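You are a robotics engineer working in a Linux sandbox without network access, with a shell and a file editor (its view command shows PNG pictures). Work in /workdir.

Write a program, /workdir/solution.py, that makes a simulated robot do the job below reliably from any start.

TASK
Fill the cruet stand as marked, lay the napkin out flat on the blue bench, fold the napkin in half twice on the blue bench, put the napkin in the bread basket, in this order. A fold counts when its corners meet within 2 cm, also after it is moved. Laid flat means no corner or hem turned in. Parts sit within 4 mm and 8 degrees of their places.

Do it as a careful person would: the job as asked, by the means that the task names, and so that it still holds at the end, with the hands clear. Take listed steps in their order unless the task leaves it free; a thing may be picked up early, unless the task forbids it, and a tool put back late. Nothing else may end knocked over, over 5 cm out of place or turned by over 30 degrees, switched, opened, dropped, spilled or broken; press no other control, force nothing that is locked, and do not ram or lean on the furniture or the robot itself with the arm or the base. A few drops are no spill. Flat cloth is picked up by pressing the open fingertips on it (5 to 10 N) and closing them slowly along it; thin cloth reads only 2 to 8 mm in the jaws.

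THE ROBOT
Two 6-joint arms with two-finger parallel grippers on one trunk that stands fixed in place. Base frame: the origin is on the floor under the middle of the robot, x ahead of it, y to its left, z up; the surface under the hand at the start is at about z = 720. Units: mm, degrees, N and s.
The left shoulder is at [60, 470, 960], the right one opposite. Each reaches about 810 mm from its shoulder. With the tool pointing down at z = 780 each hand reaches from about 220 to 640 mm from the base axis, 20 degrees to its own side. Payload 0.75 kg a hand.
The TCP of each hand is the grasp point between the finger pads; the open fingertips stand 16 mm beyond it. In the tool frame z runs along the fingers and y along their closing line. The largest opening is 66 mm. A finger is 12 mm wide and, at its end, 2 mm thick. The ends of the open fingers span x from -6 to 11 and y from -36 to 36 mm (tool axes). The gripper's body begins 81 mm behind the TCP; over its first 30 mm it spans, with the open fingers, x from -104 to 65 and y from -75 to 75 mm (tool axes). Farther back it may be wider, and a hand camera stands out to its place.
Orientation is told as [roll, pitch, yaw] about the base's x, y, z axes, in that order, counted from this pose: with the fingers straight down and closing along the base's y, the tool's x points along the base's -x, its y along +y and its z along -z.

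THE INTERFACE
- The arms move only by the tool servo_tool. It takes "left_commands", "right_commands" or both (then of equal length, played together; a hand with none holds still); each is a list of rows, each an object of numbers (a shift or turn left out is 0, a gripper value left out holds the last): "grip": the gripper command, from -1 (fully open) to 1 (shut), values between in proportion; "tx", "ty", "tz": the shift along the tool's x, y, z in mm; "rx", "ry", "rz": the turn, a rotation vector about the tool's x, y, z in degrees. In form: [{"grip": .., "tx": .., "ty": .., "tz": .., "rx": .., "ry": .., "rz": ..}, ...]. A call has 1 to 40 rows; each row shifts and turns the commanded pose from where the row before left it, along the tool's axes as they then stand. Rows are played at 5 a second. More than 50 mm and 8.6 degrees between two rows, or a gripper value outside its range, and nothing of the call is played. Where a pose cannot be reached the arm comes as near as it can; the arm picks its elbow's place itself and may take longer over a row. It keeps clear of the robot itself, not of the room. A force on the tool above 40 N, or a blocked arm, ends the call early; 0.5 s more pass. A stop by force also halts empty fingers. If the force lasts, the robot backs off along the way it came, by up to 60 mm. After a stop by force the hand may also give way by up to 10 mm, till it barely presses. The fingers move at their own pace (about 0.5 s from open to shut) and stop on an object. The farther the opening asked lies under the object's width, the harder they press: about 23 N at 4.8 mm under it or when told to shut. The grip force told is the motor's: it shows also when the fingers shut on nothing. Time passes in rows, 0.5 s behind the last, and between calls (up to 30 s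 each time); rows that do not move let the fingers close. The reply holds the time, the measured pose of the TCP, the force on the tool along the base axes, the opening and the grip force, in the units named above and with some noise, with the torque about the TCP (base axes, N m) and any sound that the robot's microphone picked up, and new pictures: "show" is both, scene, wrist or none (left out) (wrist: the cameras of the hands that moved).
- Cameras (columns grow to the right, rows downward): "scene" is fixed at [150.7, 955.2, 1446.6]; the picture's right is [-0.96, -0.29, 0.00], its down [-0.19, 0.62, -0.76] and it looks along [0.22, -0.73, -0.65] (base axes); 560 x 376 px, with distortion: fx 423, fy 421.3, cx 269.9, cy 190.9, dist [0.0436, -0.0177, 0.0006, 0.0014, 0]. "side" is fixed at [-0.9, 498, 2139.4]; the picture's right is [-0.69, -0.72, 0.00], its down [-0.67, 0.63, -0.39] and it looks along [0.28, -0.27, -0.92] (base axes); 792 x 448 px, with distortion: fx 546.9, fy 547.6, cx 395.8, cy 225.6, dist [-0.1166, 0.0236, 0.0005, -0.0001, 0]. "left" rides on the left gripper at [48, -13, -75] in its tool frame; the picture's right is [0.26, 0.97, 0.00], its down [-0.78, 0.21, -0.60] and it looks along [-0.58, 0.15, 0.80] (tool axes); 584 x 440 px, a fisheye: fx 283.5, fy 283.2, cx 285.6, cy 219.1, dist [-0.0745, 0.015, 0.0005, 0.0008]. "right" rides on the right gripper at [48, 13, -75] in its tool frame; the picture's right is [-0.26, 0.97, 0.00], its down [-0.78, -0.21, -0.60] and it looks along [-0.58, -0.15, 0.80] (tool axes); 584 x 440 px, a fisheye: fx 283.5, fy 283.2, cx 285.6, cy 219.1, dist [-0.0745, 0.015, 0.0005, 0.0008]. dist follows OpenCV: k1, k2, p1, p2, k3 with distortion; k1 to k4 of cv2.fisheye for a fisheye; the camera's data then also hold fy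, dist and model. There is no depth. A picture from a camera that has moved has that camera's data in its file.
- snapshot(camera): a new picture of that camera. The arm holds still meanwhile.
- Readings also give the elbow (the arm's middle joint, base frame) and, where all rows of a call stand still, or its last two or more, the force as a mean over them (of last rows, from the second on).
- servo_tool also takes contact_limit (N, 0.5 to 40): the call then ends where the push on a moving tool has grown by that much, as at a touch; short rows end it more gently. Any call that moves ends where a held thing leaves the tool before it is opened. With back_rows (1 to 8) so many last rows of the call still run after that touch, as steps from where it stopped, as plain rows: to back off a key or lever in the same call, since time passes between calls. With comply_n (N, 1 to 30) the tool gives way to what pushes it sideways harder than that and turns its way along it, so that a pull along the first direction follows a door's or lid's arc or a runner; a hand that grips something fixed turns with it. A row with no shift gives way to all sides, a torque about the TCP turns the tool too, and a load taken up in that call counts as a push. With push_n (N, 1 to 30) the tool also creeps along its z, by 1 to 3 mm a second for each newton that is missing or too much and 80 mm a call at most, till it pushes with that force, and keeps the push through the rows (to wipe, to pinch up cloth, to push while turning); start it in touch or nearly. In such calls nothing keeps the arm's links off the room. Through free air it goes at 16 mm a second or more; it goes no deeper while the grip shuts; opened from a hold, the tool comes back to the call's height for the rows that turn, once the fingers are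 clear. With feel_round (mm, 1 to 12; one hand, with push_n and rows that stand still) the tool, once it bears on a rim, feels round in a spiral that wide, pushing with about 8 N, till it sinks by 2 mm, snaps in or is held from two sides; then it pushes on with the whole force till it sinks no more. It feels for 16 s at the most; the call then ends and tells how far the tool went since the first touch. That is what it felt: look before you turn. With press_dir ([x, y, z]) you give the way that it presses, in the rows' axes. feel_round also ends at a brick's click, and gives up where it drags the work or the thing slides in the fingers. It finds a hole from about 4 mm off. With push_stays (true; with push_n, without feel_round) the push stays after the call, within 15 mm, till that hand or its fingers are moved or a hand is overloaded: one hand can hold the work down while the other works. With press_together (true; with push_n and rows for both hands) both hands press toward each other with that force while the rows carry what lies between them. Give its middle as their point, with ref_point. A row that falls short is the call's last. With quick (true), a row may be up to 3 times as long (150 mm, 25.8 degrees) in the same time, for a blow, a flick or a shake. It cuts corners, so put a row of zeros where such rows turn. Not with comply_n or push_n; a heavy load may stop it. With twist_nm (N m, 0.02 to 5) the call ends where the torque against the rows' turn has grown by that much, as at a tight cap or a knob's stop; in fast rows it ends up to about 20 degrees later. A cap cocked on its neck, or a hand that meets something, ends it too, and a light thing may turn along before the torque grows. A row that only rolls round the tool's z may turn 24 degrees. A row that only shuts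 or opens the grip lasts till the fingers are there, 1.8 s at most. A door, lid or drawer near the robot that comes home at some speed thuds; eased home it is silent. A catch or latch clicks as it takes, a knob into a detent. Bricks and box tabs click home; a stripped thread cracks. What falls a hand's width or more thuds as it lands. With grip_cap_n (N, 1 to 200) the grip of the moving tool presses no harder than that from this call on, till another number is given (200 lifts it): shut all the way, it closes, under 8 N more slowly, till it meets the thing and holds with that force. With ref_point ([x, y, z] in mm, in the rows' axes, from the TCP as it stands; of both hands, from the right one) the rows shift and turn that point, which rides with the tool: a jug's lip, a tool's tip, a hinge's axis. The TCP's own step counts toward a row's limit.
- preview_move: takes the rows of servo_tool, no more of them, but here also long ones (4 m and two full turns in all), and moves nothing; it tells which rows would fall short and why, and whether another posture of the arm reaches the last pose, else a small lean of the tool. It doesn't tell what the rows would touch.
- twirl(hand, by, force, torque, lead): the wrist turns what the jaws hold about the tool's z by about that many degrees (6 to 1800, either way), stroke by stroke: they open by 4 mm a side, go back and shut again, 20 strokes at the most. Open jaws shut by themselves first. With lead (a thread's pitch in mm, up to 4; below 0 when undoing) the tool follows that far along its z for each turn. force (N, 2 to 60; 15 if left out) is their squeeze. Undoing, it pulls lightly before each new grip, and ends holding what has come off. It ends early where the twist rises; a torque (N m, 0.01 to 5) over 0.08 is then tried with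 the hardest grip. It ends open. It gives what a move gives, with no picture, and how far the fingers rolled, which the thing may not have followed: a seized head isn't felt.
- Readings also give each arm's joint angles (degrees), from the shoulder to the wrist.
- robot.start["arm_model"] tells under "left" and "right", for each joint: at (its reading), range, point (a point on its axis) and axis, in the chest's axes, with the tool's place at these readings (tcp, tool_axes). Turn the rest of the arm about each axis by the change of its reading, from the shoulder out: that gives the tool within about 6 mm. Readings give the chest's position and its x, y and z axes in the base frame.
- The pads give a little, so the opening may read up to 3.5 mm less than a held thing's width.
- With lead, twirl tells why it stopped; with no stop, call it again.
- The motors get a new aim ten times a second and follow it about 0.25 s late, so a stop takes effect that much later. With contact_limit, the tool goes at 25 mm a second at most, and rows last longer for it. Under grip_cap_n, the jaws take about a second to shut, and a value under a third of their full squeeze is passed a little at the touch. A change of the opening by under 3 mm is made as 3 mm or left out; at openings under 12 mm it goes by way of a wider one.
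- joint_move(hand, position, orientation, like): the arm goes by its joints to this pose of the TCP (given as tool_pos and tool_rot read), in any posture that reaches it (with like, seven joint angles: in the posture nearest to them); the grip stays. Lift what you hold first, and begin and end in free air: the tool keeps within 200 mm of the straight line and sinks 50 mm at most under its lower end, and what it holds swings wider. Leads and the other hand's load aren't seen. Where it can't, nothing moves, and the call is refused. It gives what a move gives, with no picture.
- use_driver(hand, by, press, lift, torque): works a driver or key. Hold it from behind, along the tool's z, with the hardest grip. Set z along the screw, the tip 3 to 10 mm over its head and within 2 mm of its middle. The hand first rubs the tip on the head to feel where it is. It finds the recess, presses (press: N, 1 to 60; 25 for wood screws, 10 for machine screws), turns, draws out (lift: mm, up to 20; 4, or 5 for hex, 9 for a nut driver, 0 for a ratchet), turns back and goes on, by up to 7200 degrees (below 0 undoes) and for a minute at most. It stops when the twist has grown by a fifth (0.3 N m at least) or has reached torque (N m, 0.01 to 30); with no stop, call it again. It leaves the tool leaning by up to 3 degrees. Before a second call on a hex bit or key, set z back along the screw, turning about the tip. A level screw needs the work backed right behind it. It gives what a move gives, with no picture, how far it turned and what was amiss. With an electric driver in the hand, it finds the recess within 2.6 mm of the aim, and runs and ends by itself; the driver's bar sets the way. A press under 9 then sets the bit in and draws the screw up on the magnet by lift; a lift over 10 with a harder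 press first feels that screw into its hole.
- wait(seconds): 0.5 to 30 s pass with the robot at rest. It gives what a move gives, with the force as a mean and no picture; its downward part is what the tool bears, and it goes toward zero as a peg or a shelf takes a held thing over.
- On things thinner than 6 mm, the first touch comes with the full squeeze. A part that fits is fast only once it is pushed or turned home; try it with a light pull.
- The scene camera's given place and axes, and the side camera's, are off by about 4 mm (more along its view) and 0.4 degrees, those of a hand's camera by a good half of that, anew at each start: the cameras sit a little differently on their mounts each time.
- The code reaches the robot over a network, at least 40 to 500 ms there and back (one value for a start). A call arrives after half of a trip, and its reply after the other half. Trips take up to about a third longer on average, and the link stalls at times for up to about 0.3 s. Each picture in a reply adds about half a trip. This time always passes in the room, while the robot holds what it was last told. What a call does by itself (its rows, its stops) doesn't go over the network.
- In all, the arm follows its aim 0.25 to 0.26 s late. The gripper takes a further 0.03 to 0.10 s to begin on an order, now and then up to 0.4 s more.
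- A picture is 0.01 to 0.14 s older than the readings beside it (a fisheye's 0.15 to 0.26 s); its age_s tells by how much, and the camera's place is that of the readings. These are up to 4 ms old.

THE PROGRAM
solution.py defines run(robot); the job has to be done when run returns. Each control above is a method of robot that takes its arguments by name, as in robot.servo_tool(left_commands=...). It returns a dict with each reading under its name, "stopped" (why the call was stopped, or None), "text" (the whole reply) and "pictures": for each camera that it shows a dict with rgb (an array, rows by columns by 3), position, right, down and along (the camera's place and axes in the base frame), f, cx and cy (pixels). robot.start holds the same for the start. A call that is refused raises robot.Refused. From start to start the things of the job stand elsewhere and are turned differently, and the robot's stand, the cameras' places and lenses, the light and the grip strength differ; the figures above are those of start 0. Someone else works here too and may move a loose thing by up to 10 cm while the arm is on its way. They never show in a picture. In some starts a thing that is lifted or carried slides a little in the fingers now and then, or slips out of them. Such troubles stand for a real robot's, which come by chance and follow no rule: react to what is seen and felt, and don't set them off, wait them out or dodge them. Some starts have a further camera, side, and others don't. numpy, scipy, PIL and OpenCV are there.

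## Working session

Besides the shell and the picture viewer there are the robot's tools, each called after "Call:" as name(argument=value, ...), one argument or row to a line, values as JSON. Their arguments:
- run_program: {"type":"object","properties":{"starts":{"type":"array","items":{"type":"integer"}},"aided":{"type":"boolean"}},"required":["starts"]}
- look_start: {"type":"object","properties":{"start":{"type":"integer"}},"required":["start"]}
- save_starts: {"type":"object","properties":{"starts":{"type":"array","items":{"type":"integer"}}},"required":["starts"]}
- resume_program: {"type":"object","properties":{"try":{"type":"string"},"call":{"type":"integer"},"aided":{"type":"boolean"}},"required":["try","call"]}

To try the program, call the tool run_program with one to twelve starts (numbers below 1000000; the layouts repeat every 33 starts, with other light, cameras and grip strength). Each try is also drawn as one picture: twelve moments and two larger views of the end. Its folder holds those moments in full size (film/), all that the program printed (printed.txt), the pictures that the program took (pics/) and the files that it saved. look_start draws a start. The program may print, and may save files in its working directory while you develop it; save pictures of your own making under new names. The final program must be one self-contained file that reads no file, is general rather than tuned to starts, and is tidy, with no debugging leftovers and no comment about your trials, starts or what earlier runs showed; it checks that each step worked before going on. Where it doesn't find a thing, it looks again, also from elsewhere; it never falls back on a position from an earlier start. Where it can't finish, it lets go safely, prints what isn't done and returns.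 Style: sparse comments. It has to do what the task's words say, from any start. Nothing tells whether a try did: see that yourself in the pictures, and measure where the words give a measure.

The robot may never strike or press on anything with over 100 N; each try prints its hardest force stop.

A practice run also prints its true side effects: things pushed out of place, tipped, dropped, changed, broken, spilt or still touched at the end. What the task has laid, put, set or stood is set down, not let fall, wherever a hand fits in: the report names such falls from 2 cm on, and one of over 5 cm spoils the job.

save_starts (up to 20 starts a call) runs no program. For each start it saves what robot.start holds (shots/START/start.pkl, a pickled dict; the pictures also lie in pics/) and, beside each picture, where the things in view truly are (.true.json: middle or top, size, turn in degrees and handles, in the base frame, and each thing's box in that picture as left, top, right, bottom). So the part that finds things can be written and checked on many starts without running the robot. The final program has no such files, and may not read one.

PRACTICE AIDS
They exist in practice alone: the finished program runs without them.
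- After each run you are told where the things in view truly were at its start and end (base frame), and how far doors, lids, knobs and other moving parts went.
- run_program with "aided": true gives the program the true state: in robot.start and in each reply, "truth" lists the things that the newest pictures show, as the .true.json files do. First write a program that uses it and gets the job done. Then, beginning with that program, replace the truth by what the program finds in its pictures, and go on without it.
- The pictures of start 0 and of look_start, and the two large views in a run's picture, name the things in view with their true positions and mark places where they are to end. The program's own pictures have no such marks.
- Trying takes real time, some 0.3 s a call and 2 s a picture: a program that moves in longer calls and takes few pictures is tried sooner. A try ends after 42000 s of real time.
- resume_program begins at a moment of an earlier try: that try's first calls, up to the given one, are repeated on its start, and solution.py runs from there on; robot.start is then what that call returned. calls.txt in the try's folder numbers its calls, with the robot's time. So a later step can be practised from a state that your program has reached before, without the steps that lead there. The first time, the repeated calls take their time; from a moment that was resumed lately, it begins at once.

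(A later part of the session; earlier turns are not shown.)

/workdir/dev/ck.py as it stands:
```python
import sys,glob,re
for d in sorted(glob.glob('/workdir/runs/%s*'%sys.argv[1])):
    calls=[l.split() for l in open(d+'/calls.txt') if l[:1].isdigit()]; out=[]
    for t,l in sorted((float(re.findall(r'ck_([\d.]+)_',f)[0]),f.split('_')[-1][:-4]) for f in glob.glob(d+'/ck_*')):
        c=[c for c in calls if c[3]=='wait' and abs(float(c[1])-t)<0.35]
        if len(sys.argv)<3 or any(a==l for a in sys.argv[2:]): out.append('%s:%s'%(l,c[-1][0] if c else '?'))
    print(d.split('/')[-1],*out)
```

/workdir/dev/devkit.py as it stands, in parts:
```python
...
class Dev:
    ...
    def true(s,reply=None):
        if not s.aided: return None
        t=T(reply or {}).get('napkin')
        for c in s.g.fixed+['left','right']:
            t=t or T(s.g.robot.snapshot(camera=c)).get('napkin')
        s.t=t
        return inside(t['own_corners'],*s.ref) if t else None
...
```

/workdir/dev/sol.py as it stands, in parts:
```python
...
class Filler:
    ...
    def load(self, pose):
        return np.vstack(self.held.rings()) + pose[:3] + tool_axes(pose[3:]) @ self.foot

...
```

Call:
run_program(
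  starts=[19,22,24,25,27,28],
  aided=true,
)

```text
start 19: the program ran to its end; ended at 1456 s after 909 calls; force stops 0; side effects: none; picture: runs/093_start19/film.png
truly, at the start (base frame, mm): cruet stand middle [349.0, 347.0, 798.0], turned -80.0 degrees; oil flask middle [497.0, 317.0, 783.0], turned 88.0 degrees; vinegar flask middle [393.0, 496.0, 783.0], turned -89.0 degrees; salt shaker middle [644.0, 333.0, 752.0], turned 19.0 degrees; pepper shaker middle [484.0, 395.0, 752.0], turned 97.0 degrees; toothpick pot middle [613.0, 201.0, 753.0], turned -147.0 degrees; napkin middle [455.0, 41.0, 738.0], its own corners [[403.0, 72.0, 721.0], [436.0, -52.0, 721.0], [521.0, 89.0, 754.0], [468.0, 168.0, 721.0]], 22% lying open; blue bench top [440.0, 60.0, 720.0], turned -90.0 degrees; bread basket top [355.0, -260.0, 726.0], turned -90.0 degrees; bread basket middle [355.0, -260.0, 735.0], turned -90.0 degrees
truly, at the end (base frame, mm): cruet stand middle [348.0, 348.0, 798.0], turned -80.0 degrees; oil flask middle [367.0, 396.0, 791.0], turned 54.0 degrees; vinegar flask middle [382.0, 311.0, 791.0], turned 20.0 degrees; salt shaker middle [317.0, 386.0, 764.0], turned -8.0 degrees; pepper shaker middle [323.0, 287.0, 760.0], turned 122.0 degrees; toothpick pot middle [312.0, 342.0, 761.0], turned -108.0 degrees; napkin middle [402.0, 13.0, 724.0], its own corners [[553.0, 184.0, 721.0], [242.0, 93.0, 722.0], [245.0, -122.0, 729.0], [518.0, -93.0, 721.0]], 79% lying open; blue bench top [440.0, 60.0, 720.0], turned -90.0 degrees; bread basket top [357.0, -257.0, 726.0], turned -90.0 degrees; bread basket middle [357.0, -257.0, 735.0], turned -90.0 degrees

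start 22: the program ran to its end; ended at 1402 s after 940 calls; force stops 0; side effects: none; picture: runs/093_start22/film.png
truly, at the start (base frame, mm): cruet stand middle [325.0, 454.0, 798.0], turned -77.0 degrees; oil flask middle [640.0, 503.0, 783.0], turned -10.0 degrees; vinegar flask middle [465.0, 436.0, 783.0], turned 59.0 degrees; salt shaker middle [573.0, 415.0, 752.0], turned -125.0 degrees; pepper shaker middle [656.0, 270.0, 752.0], turned -42.0 degrees; toothpick pot middle [508.0, 271.0, 753.0], turned -76.0 degrees; napkin middle [447.0, 136.0, 743.0], its own corners [[385.0, 169.0, 721.0], [441.0, 52.0, 721.0], [537.0, 51.0, 721.0], [415.0, 263.0, 721.0]], 24% lying open; blue bench top [490.0, 110.0, 720.0], turned -90.0 degrees; bread basket top [405.0, -210.0, 726.0], turned -90.0 degrees; bread basket middle [405.0, -210.0, 735.0], turned -90.0 degrees
truly, at the end (base frame, mm): cruet stand middle [325.0, 454.0, 798.0], turned -78.0 degrees; oil flask middle [344.0, 503.0, 791.0], turned -46.0 degrees; vinegar flask middle [361.0, 417.0, 791.0], turned 104.0 degrees; salt shaker middle [277.0, 501.0, 760.0], turned -161.0 degrees; pepper shaker middle [301.0, 392.0, 760.0], turned -1.0 degrees; toothpick pot middle [289.0, 446.0, 761.0], turned -8.0 degrees; napkin middle [364.0, -11.0, 726.0], its own corners [[566.0, -112.0, 726.0], [288.0, -78.0, 721.0], [225.0, 170.0, 725.0], [259.0, -101.0, 722.0]], 41% lying open; blue bench top [490.0, 110.0, 720.0], turned -90.0 degrees; bread basket top [405.0, -213.0, 726.0], turned -90.0 degrees

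start 24: the program ran to its end; ended at 611 s after 522 calls; force stops 0; side effects: none; picture: runs/093_start24/film.png
truly, at the start (base frame, mm): cruet stand middle [310.0, 429.0, 798.0], turned -79.0 degrees; oil flask middle [583.0, 368.0, 783.0], turned -14.0 degrees; vinegar flask middle [528.0, 151.0, 783.0], turned 104.0 degrees; salt shaker middle [390.0, 596.0, 752.0], turned -174.0 degrees; pepper shaker middle [608.0, 289.0, 752.0], turned -12.0 degrees; toothpick pot middle [489.0, 459.0, 753.0], turned 44.0 degrees; napkin middle [383.0, 70.0, 743.0], its own corners [[336.0, 69.0, 721.0], [389.0, -36.0, 723.0], [382.0, 27.0, 774.0], [378.0, 215.0, 721.0]], 21% lying open; blue bench top [390.0, 110.0, 720.0], turned -90.0 degrees; bread basket top [305.0, -210.0, 726.0], turned -90.0 degrees; bread basket middle [305.0, -210.0, 735.0], turned -90.0 degrees
truly, at the end (base frame, mm): cruet stand middle [309.0, 430.0, 798.0], turned -78.0 degrees; oil flask middle [328.0, 478.0, 791.0], turned -42.0 degrees; vinegar flask middle [345.0, 392.0, 791.0], turned -159.0 degrees; salt shaker middle [262.0, 478.0, 760.0], turned 67.0 degrees; pepper shaker middle [608.0, 289.0, 752.0], turned -12.0 degrees; toothpick pot middle [273.0, 421.0, 761.0], turned 73.0 degrees; napkin middle [383.0, 70.0, 743.0], its own corners [[336.0, 69.0, 721.0], [389.0, -36.0, 723.0], [382.0, 27.0, 774.0], [378.0, 215.0, 721.0]], 21% lying open; blue bench top [390.0, 110.0, 720.0], turned -90.0 degrees; bread basket top [305.0, -210.0, 726.0], turned -90.0 degrees

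start 25: the program ran to its end; ended at 677 s after 615 calls; force stops 0; side effects: none; picture: runs/093_start25/film.png
truly, at the start (base frame, mm): cruet stand middle [235.0, 291.0, 798.0], turned -98.0 degrees; oil flask middle [522.0, 340.0, 783.0], turned -96.0 degrees; vinegar flask middle [394.0, 320.0, 783.0], turned 91.0 degrees; salt shaker middle [391.0, 450.0, 752.0], turned -144.0 degrees; pepper shaker middle [560.0, 130.0, 752.0], turned 76.0 degrees; toothpick pot middle [538.0, 219.0, 753.0], turned -83.0 degrees; napkin middle [336.0, -31.0, 740.0], its own corners [[283.0, 10.0, 721.0], [321.0, -122.0, 722.0], [381.0, -7.0, 741.0], [367.0, 107.0, 723.0]], 22% lying open; blue bench top [390.0, 10.0, 720.0], turned -90.0 degrees; bread basket top [305.0, -310.0, 726.0], turned -90.0 degrees; bread basket middle [305.0, -310.0, 735.0], turned -90.0 degrees
truly, at the end (base frame, mm): cruet stand middle [268.0, 294.0, 798.0], turned -98.0 degrees; oil flask middle [301.0, 334.0, 791.0], turned -139.0 degrees; vinegar flask middle [289.0, 248.0, 791.0], turned -116.0 degrees; salt shaker middle [239.0, 355.0, 760.0], turned -158.0 degrees; pepper shaker middle [225.0, 243.0, 760.0], turned 143.0 degrees; toothpick pot middle [497.0, 149.0, 737.0], turned -34.0 degrees; napkin middle [336.0, -31.0, 740.0], its own corners [[283.0, 10.0, 721.0], [321.0, -122.0, 722.0], [381.0, -7.0, 741.0], [367.0, 107.0, 723.0]], 22% lying open; blue bench top [390.0, 10.0, 720.0], turned -90.0 degrees; bread basket top [305.0, -310.0, 726.0], turned -90.0 degrees; bread basket middle [305.0, -310.0, 735.0], turned -90.0 degrees

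start 27: the program ran to its end; ended at 1404 s after 927 calls; force stops 0; side effects: none; picture: runs/093_start27/film.png
truly, at the start (base frame, mm): cruet stand middle [307.0, 286.0, 798.0], turned -78.0 degrees; oil flask middle [570.0, 380.0, 783.0], turned -72.0 degrees; vinegar flask middle [462.0, 343.0, 783.0], turned -129.0 degrees; salt shaker middle [309.0, 455.0, 752.0], turned -59.0 degrees; pepper shaker middle [531.0, 202.0, 752.0], turned -9.0 degrees; toothpick pot middle [460.0, 206.0, 753.0], turned -160.0 degrees; napkin middle [415.0, 15.0, 739.0], its own corners [[348.0, 22.0, 725.0], [397.0, -86.0, 723.0], [497.0, 70.0, 743.0], [385.0, 121.0, 722.0]], 27% lying open; blue bench top [390.0, 10.0, 720.0], turned -90.0 degrees; bread basket top [305.0, -310.0, 726.0], turned -90.0 degrees; bread basket middle [305.0, -310.0, 735.0], turned -90.0 degrees
truly, at the end (base frame, mm): cruet stand middle [307.0, 288.0, 798.0], turned -78.0 degrees; oil flask middle [325.0, 335.0, 791.0], turned -118.0 degrees; vinegar flask middle [343.0, 251.0, 791.0], turned -50.0 degrees; salt shaker middle [259.0, 336.0, 760.0], turned -100.0 degrees; pepper shaker middle [285.0, 226.0, 760.0], turned 14.0 degrees; toothpick pot middle [271.0, 281.0, 761.0], turned -108.0 degrees; napkin middle [519.0, -139.0, 726.0], its own corners [[607.0, -277.0, 724.0], [396.0, -94.0, 721.0], [360.0, -74.0, 721.0], [591.0, -276.0, 730.0]], 42% lying open; blue bench top [390.0, 10.0, 720.0], turned -90.0 degrees; bread basket top [304.0, -309.0, 726.0], turned -90.0 degrees; bread basket middle [304.0, -309.0, 735.0], turned -90.0 degrees

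start 28: the program ran to its end; ended at 1077 s after 921 calls; force stops 0; side effects: none; picture: runs/093_start28/film.png
truly, at the start (base frame, mm): cruet stand middle [354.0, 301.0, 798.0], turned -97.0 degrees; oil flask middle [558.0, 267.0, 783.0], turned -153.0 degrees; vinegar flask middle [645.0, 178.0, 783.0], turned 109.0 degrees; salt shaker middle [535.0, 351.0, 752.0], turned 8.0 degrees; pepper shaker middle [256.0, 459.0, 752.0], turned 34.0 degrees; toothpick pot middle [394.0, 464.0, 753.0], turned 126.0 degrees; napkin middle [430.0, 45.0, 741.0], its own corners [[373.0, 85.0, 721.0], [404.0, -48.0, 723.0], [408.0, 27.0, 777.0], [475.0, 161.0, 721.0]], 22% lying open; blue bench top [440.0, 60.0, 720.0], turned -90.0 degrees; bread basket top [355.0, -260.0, 726.0], turned -90.0 degrees; bread basket middle [355.0, -260.0, 735.0], turned -90.0 degrees
truly, at the end (base frame, mm): cruet stand middle [354.0, 301.0, 798.0], turned -97.0 degrees; oil flask middle [386.0, 342.0, 791.0], turned 168.0 degrees; vinegar flask middle [551.0, 184.0, 745.0], turned 89.0 degrees; salt shaker middle [325.0, 362.0, 760.0], turned -37.0 degrees; pepper shaker middle [311.0, 251.0, 760.0], turned 114.0 degrees; toothpick pot middle [318.0, 305.0, 761.0], turned 162.0 degrees; napkin middle [430.0, 45.0, 741.0], its own corners [[373.0, 85.0, 721.0], [404.0, -48.0, 723.0], [408.0, 27.0, 777.0], [475.0, 161.0, 721.0]], 22% lying open; blue bench top [440.0, 60.0, 720.0], turned -90.0 degrees; bread basket top [355.0, -260.0, 726.0], turned -90.0 degrees; bread basket middle [355.0, -260.0, 735.0], turned -90.0 degrees
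```

```bash
cd /workdir
for s in 24; do echo == $s; grep -v -E "^(aim|   well|off)" runs/093_start$s/out.txt | cut -c1-150 | tail -n 42 | head -34; done
```

```text
== 24
hover [0.4 1.2 0. ] [0. 0.] 0.9545454545454546
width 32.5 [-0.3 -0.1  0.2 -0.3  0.2  0.2]
held 1.1054048466483113
place 14.5 [280.8 421.3 777.3   0.  -20.   27.7]
slide 0.0 0.86
in [ 0.  -0.6  0.1 -0.1  0.3 -0.2]
down [-0.1 -0.6  0.9 -0.1  0.3  0.2]
plan salt shaker 8.3 [403.6 602.6 775.    0.  -20.   41.1]
check salt shaker [-4.7 -6.9  0. ]
hover [0.1 0.6 0. ] [0. 0.] 1.0
width 32.8 [-0.7  0.2 -1.1  0.3  0.1 -0.6]
held 0.58634428680914
place 7.4 [271.3 478.1 781.9   0.  -20.  -78.3]
slide -1.0 0.55
in [ 0.9  0.6 -0.5  0.1  0.1  0.4]
down [ 0.8  0.5 -0.6 -0.   0.1  0.1]
plan pepper shaker 9.0 [614.5 287.8 775.    0.  -20.  -18.2]
check pepper shaker None
plan pepper shaker 9.0 [614.9 287.3 775.    0.  -20.  -18.2]
check pepper shaker None
plan pepper shaker 9.0 [615.  287.  775.    0.  -20.  -18.3]
check pepper shaker None
plan pepper shaker 9.0 [614.4 287.1 775.    0.  -20.  -18.3]
check pepper shaker None
plan pepper shaker 9.0 [614.9 286.8 775.    0.  -20.  -18.3]
check pepper shaker None
plan pepper shaker 9.0 [614.8 286.4 775.    0.  -20.  -18.3]
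check pepper shaker None
plan pepper shaker 9.0 [614.9 286.3 775.    0.  -20.  -18.3]
check pepper shaker None
plan pepper shaker 9.0 [614.5 286.2 775.    0.  -20.  -18.3]
check pepper shaker None
plan pepper shaker 9.0 [614.9 285.9 775.    0.  -20.  -18.4]
check pepper shaker None
```

```bash
cd /workdir; echo == 25; grep -v -E "^(aim|   well|off)" runs/093_start25/out.txt | awk '/plan toothpick/{f=1} f' | cut -c1-190 | head -16; echo == 28; grep -v -E "^(aim|   well|off)" runs/093_start28/out.txt | awk '/plan vinegar/{f=1} f' | cut -c1-190 | head -16; echo == 19;  awk '/plan salt/{f=1} f' runs/093_start19/out.txt | cut -c1-190 | head -26; grep SEATED runs/093*/out.txt
```

```text
== 25
plan toothpick pot 9.0 [540.1 216.9 769.    0.  -20.  -27.8]
check toothpick pot [-0.3 -0.5  0. ]
hover [1.  0.8 0. ] [0. 0.] 0.8636363636363636
width 32.5 [ 0.  -0.1 -0.4  0.2 -0.  -0.5]
held 1.0441964999784885
place 8.5 [274.2 298.  776.6   0.  -20.   21.3]
STOP left 206.6 stopped in row 8 (left hand): the held thing left the tool; the commanded pose is now the  [ 3.1 -1.4  0.5] [ -0.4   0.1 -16.6]
mishap a cruet slipped out of the hand
plan salt shaker 9.0 [395.3 449.1 775.    0.  -20.  -33.6]
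check salt shaker [0.3 0.  0. ]
hover [-0.  -0.3  0. ] [0.  0.2] 0.8863636363636364
width 32.6 [-1.3  1.6 -2.4  0.1 -0.1  0.1]
held 1.5007348568777858
place 12.9 [281.1 356.9 780.5   0.  -20.  -67.5]
slide 0.0 0.82
set down at -6
== 28
plan vinegar flask 8.5 [649.6 181.8 782.    0.  -20.  -26. ]
check vinegar flask [-0.2  0.5  0. ]
OFF left 198.2 [649.4 182.3 873.    0.  -20.  -26. ] [ 3.3 -0.4  7.4 -0.2 -0.9  0.2] 9 left joints allow a turn about the tool's z of: [170.0, -170.0]
hover [-0.2  0.1  0. ] [0. 0.] 0.7045454545454546
width 48.5 [-0.7  0.4 -0.2  0.   0.2  0.1]
held 0.9954806731538082
place 13.7 [379.8 256.5 790.    0.  -20.   46.5]
STOP left 213.2 stopped in row 6 (left hand): the held thing left the tool; the commanded pose is now the  [ 6.  -3.2  2.2] [  5.5  -1.  -32.5]
mishap a cruet slipped out of the hand
plan toothpick pot 9.0 [395.7 465.7 769.    0.  -20.  -30.7]
check toothpick pot [ 0.2 -0.   0. ]
hover [1.2 1.3 0. ] [0. 0.] 0.8181818181818182
width 32.4 [-0.2  0.8 -2.1  0.   0.1  0.4]
held -1.0701264622681586
place 12.1 [323.1 308.3 774.9   0.  -20.    8.4]
slide 3.0 0.74
== 19
plan salt shaker 9.0 [644.7 333.  775.    0.  -20.  -13.2]
check salt shaker [-0.1  0.   0. ]
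hover [ 0.1 -0.1  0. ] [0.  0.5] 0.9545454545454546
width 33.0 [ 1.4  0.5  1.6 -0.2 -0.5 -0. ]
held 0.33861154629616746
place 12.1 [304.2 395.5 784.7   0.  -20.  -56.8]
slide 0.5 0.76
aim 84 0.79
   well [-1.1  1.1  2.3]
aim 63 0.71
   well [-2.6  2.   7.3]
off [ 1.2 -1.  -0.6]
aim 62 0.88
   well [-3.   2.6 10.1]
off [-0.5  0.1  2. ]
in [-0.5  0.3 -0.5 -0.   0.1  0.1]
down [ 3.5 -3.4  5.4  0.2 -1.2  0.4]
down [ 2.6 -3.4  3.6 -0.1 -0.6  0.4]
plan pepper shaker 8.2 [482.5 396.1 775.    0.  -20.  -19.9]
check pepper shaker [ 5.6 -4.2  0. ]
hover [-3.7  3.7  0. ] [0.5 0. ] 0.9772727272727273
width 33.0 [-0.1 -0.7 -0.4 -0.2 -0.1  0. ]
held 0.40854628064613635
place 11.1 [322.5 286.2 782.6   0.  -20.    5. ]
slide 0.0 0.91
aim 73 0.88
runs/093_start19/out.txt:SEATED oil 1 z728 t0 | vin 1 z728 t0 | too 1 z728 t0 | sal 18 z734 t71 | pep 1 z728 t0
runs/093_start22/out.txt:SEATED oil 1 z728 t0 | vin 1 z728 t0 | too 1 z728 t0 | sal 1 z728 t0 | pep 1 z728 t0
runs/093_start24/out.txt:SEATED oil 1 z728 t0 | vin 2 z728 t0 | too 2 z728 t0 | sal 1 z728 t0 | pep 332 z720 t0
runs/093_start25/out.txt:SEATED oil 1 z728 t0 | vin 2 z728 t0 | too 272 z715 t90 | sal 2 z728 t0 | pep 1 z728 t0
runs/093_start27/out.txt:SEATED oil 0 z728 t0 | vin 0 z728 t0 | too 1 z728 t0 | sal 1 z728 t0 | pep 1 z728 t0
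runs/093_start28/out.txt:SEATED oil 2 z728 t0 | vin 188 z713 t90 | too 0 z728 t0 | sal 1 z728 t0 | pep 1 z728 t0
```

```bash
cd /workdir; python3 dev/ck.py 093 begun filled room; ls runs/093_start25/pics | wc -l; ls runs/093_start25/pics | tail -4; python3 - <<'E'
import pickle,glob,json,cv2,numpy as np
d=pickle.load(open('/workdir/shots/0/start.pkl','rb'))
print([t for t in json.load(open(glob.glob('/workdir/shots/0/pics/*scene.true.json')[0]))][:3] if glob.glob('/workdir/shots/0/pics/*scene.true.json') else 0)
ims=[]
for s,ks in ((24,(-3,-2)),(25,(-3,-12)),(28,(-3,-8))):
    fs=sorted(glob.glob('/workdir/runs/093_start%d/pics/*left.png'%s))
    for k in ks: im=cv2.imread(fs[k]); cv2.putText(im,fs[k][-28:],(5,20),0,.6,(0,255,255),2); ims.append(cv2.resize(im,(467,352)))
cv2.imwrite('/workdir/dev/o.png',np.vstack([np.hstack(ims[0::2]),np.hstack(ims[1::2])]))
E
```

```text
093_start19 begun:67 filled:232 room:256
093_start22 begun:67 filled:225 room:250
093_start24 begun:67
093_start25 begun:67
093_start27 begun:67 filled:232 room:269
093_start28 begun:67
338
653_left.json
653_left.png
663_left.json
663_left.png
['time_s', 'things']
```

View /workdir/dev/o.png

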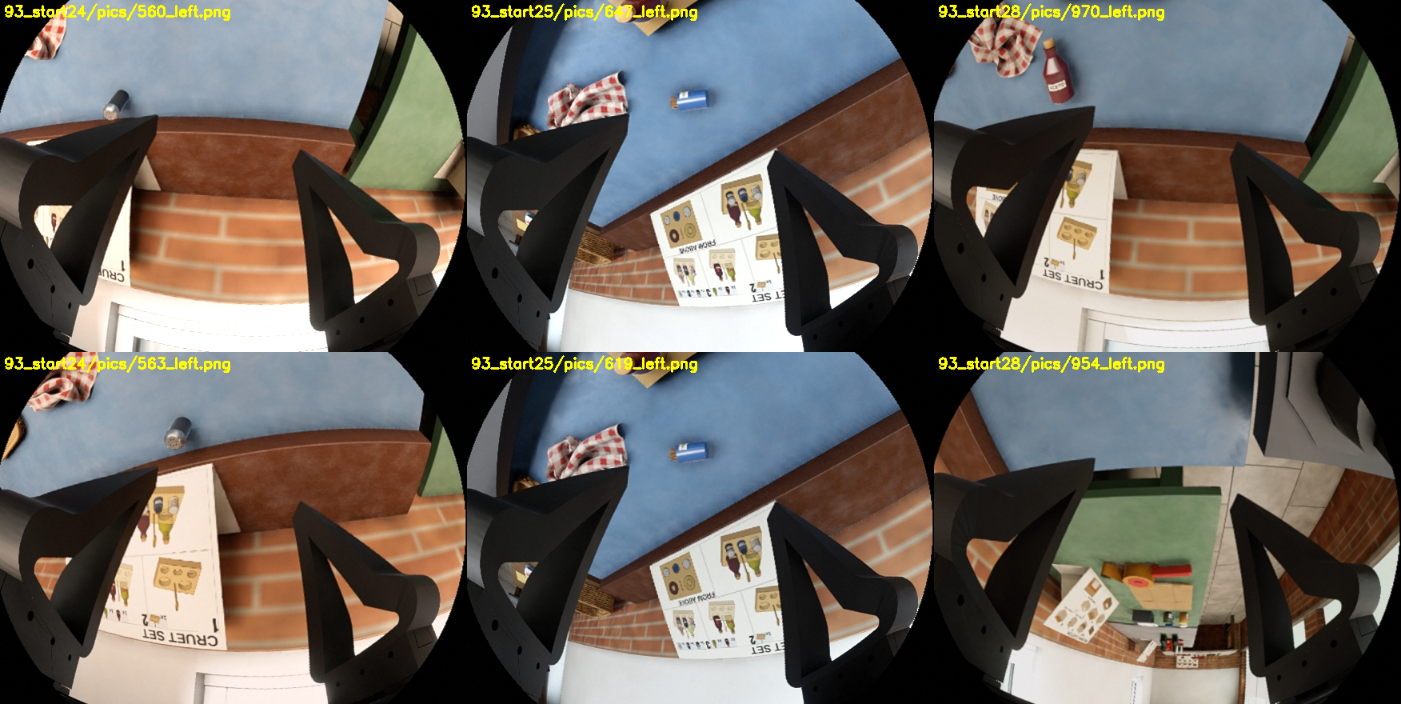

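```bash
cd /workdir/dev; wc -l parts/*.py; cat build.sh
```

```text
   396 parts/10_base.py
   253 parts/20_stand.py
   167 parts/30_room.py
   178 parts/40_things.py
   160 parts/50_survey.py
    84 parts/52_mover.py
   325 parts/55_fill.py
   221 parts/60_napkin.py
   468 parts/70_cloth.py
   239 parts/75_scoop.py
    59 parts/80_job.py
  2550 total
#!/bin/sh
cd /workdir/dev; cat parts/*.py > sol.py; python3 -m py_compile sol.py
```

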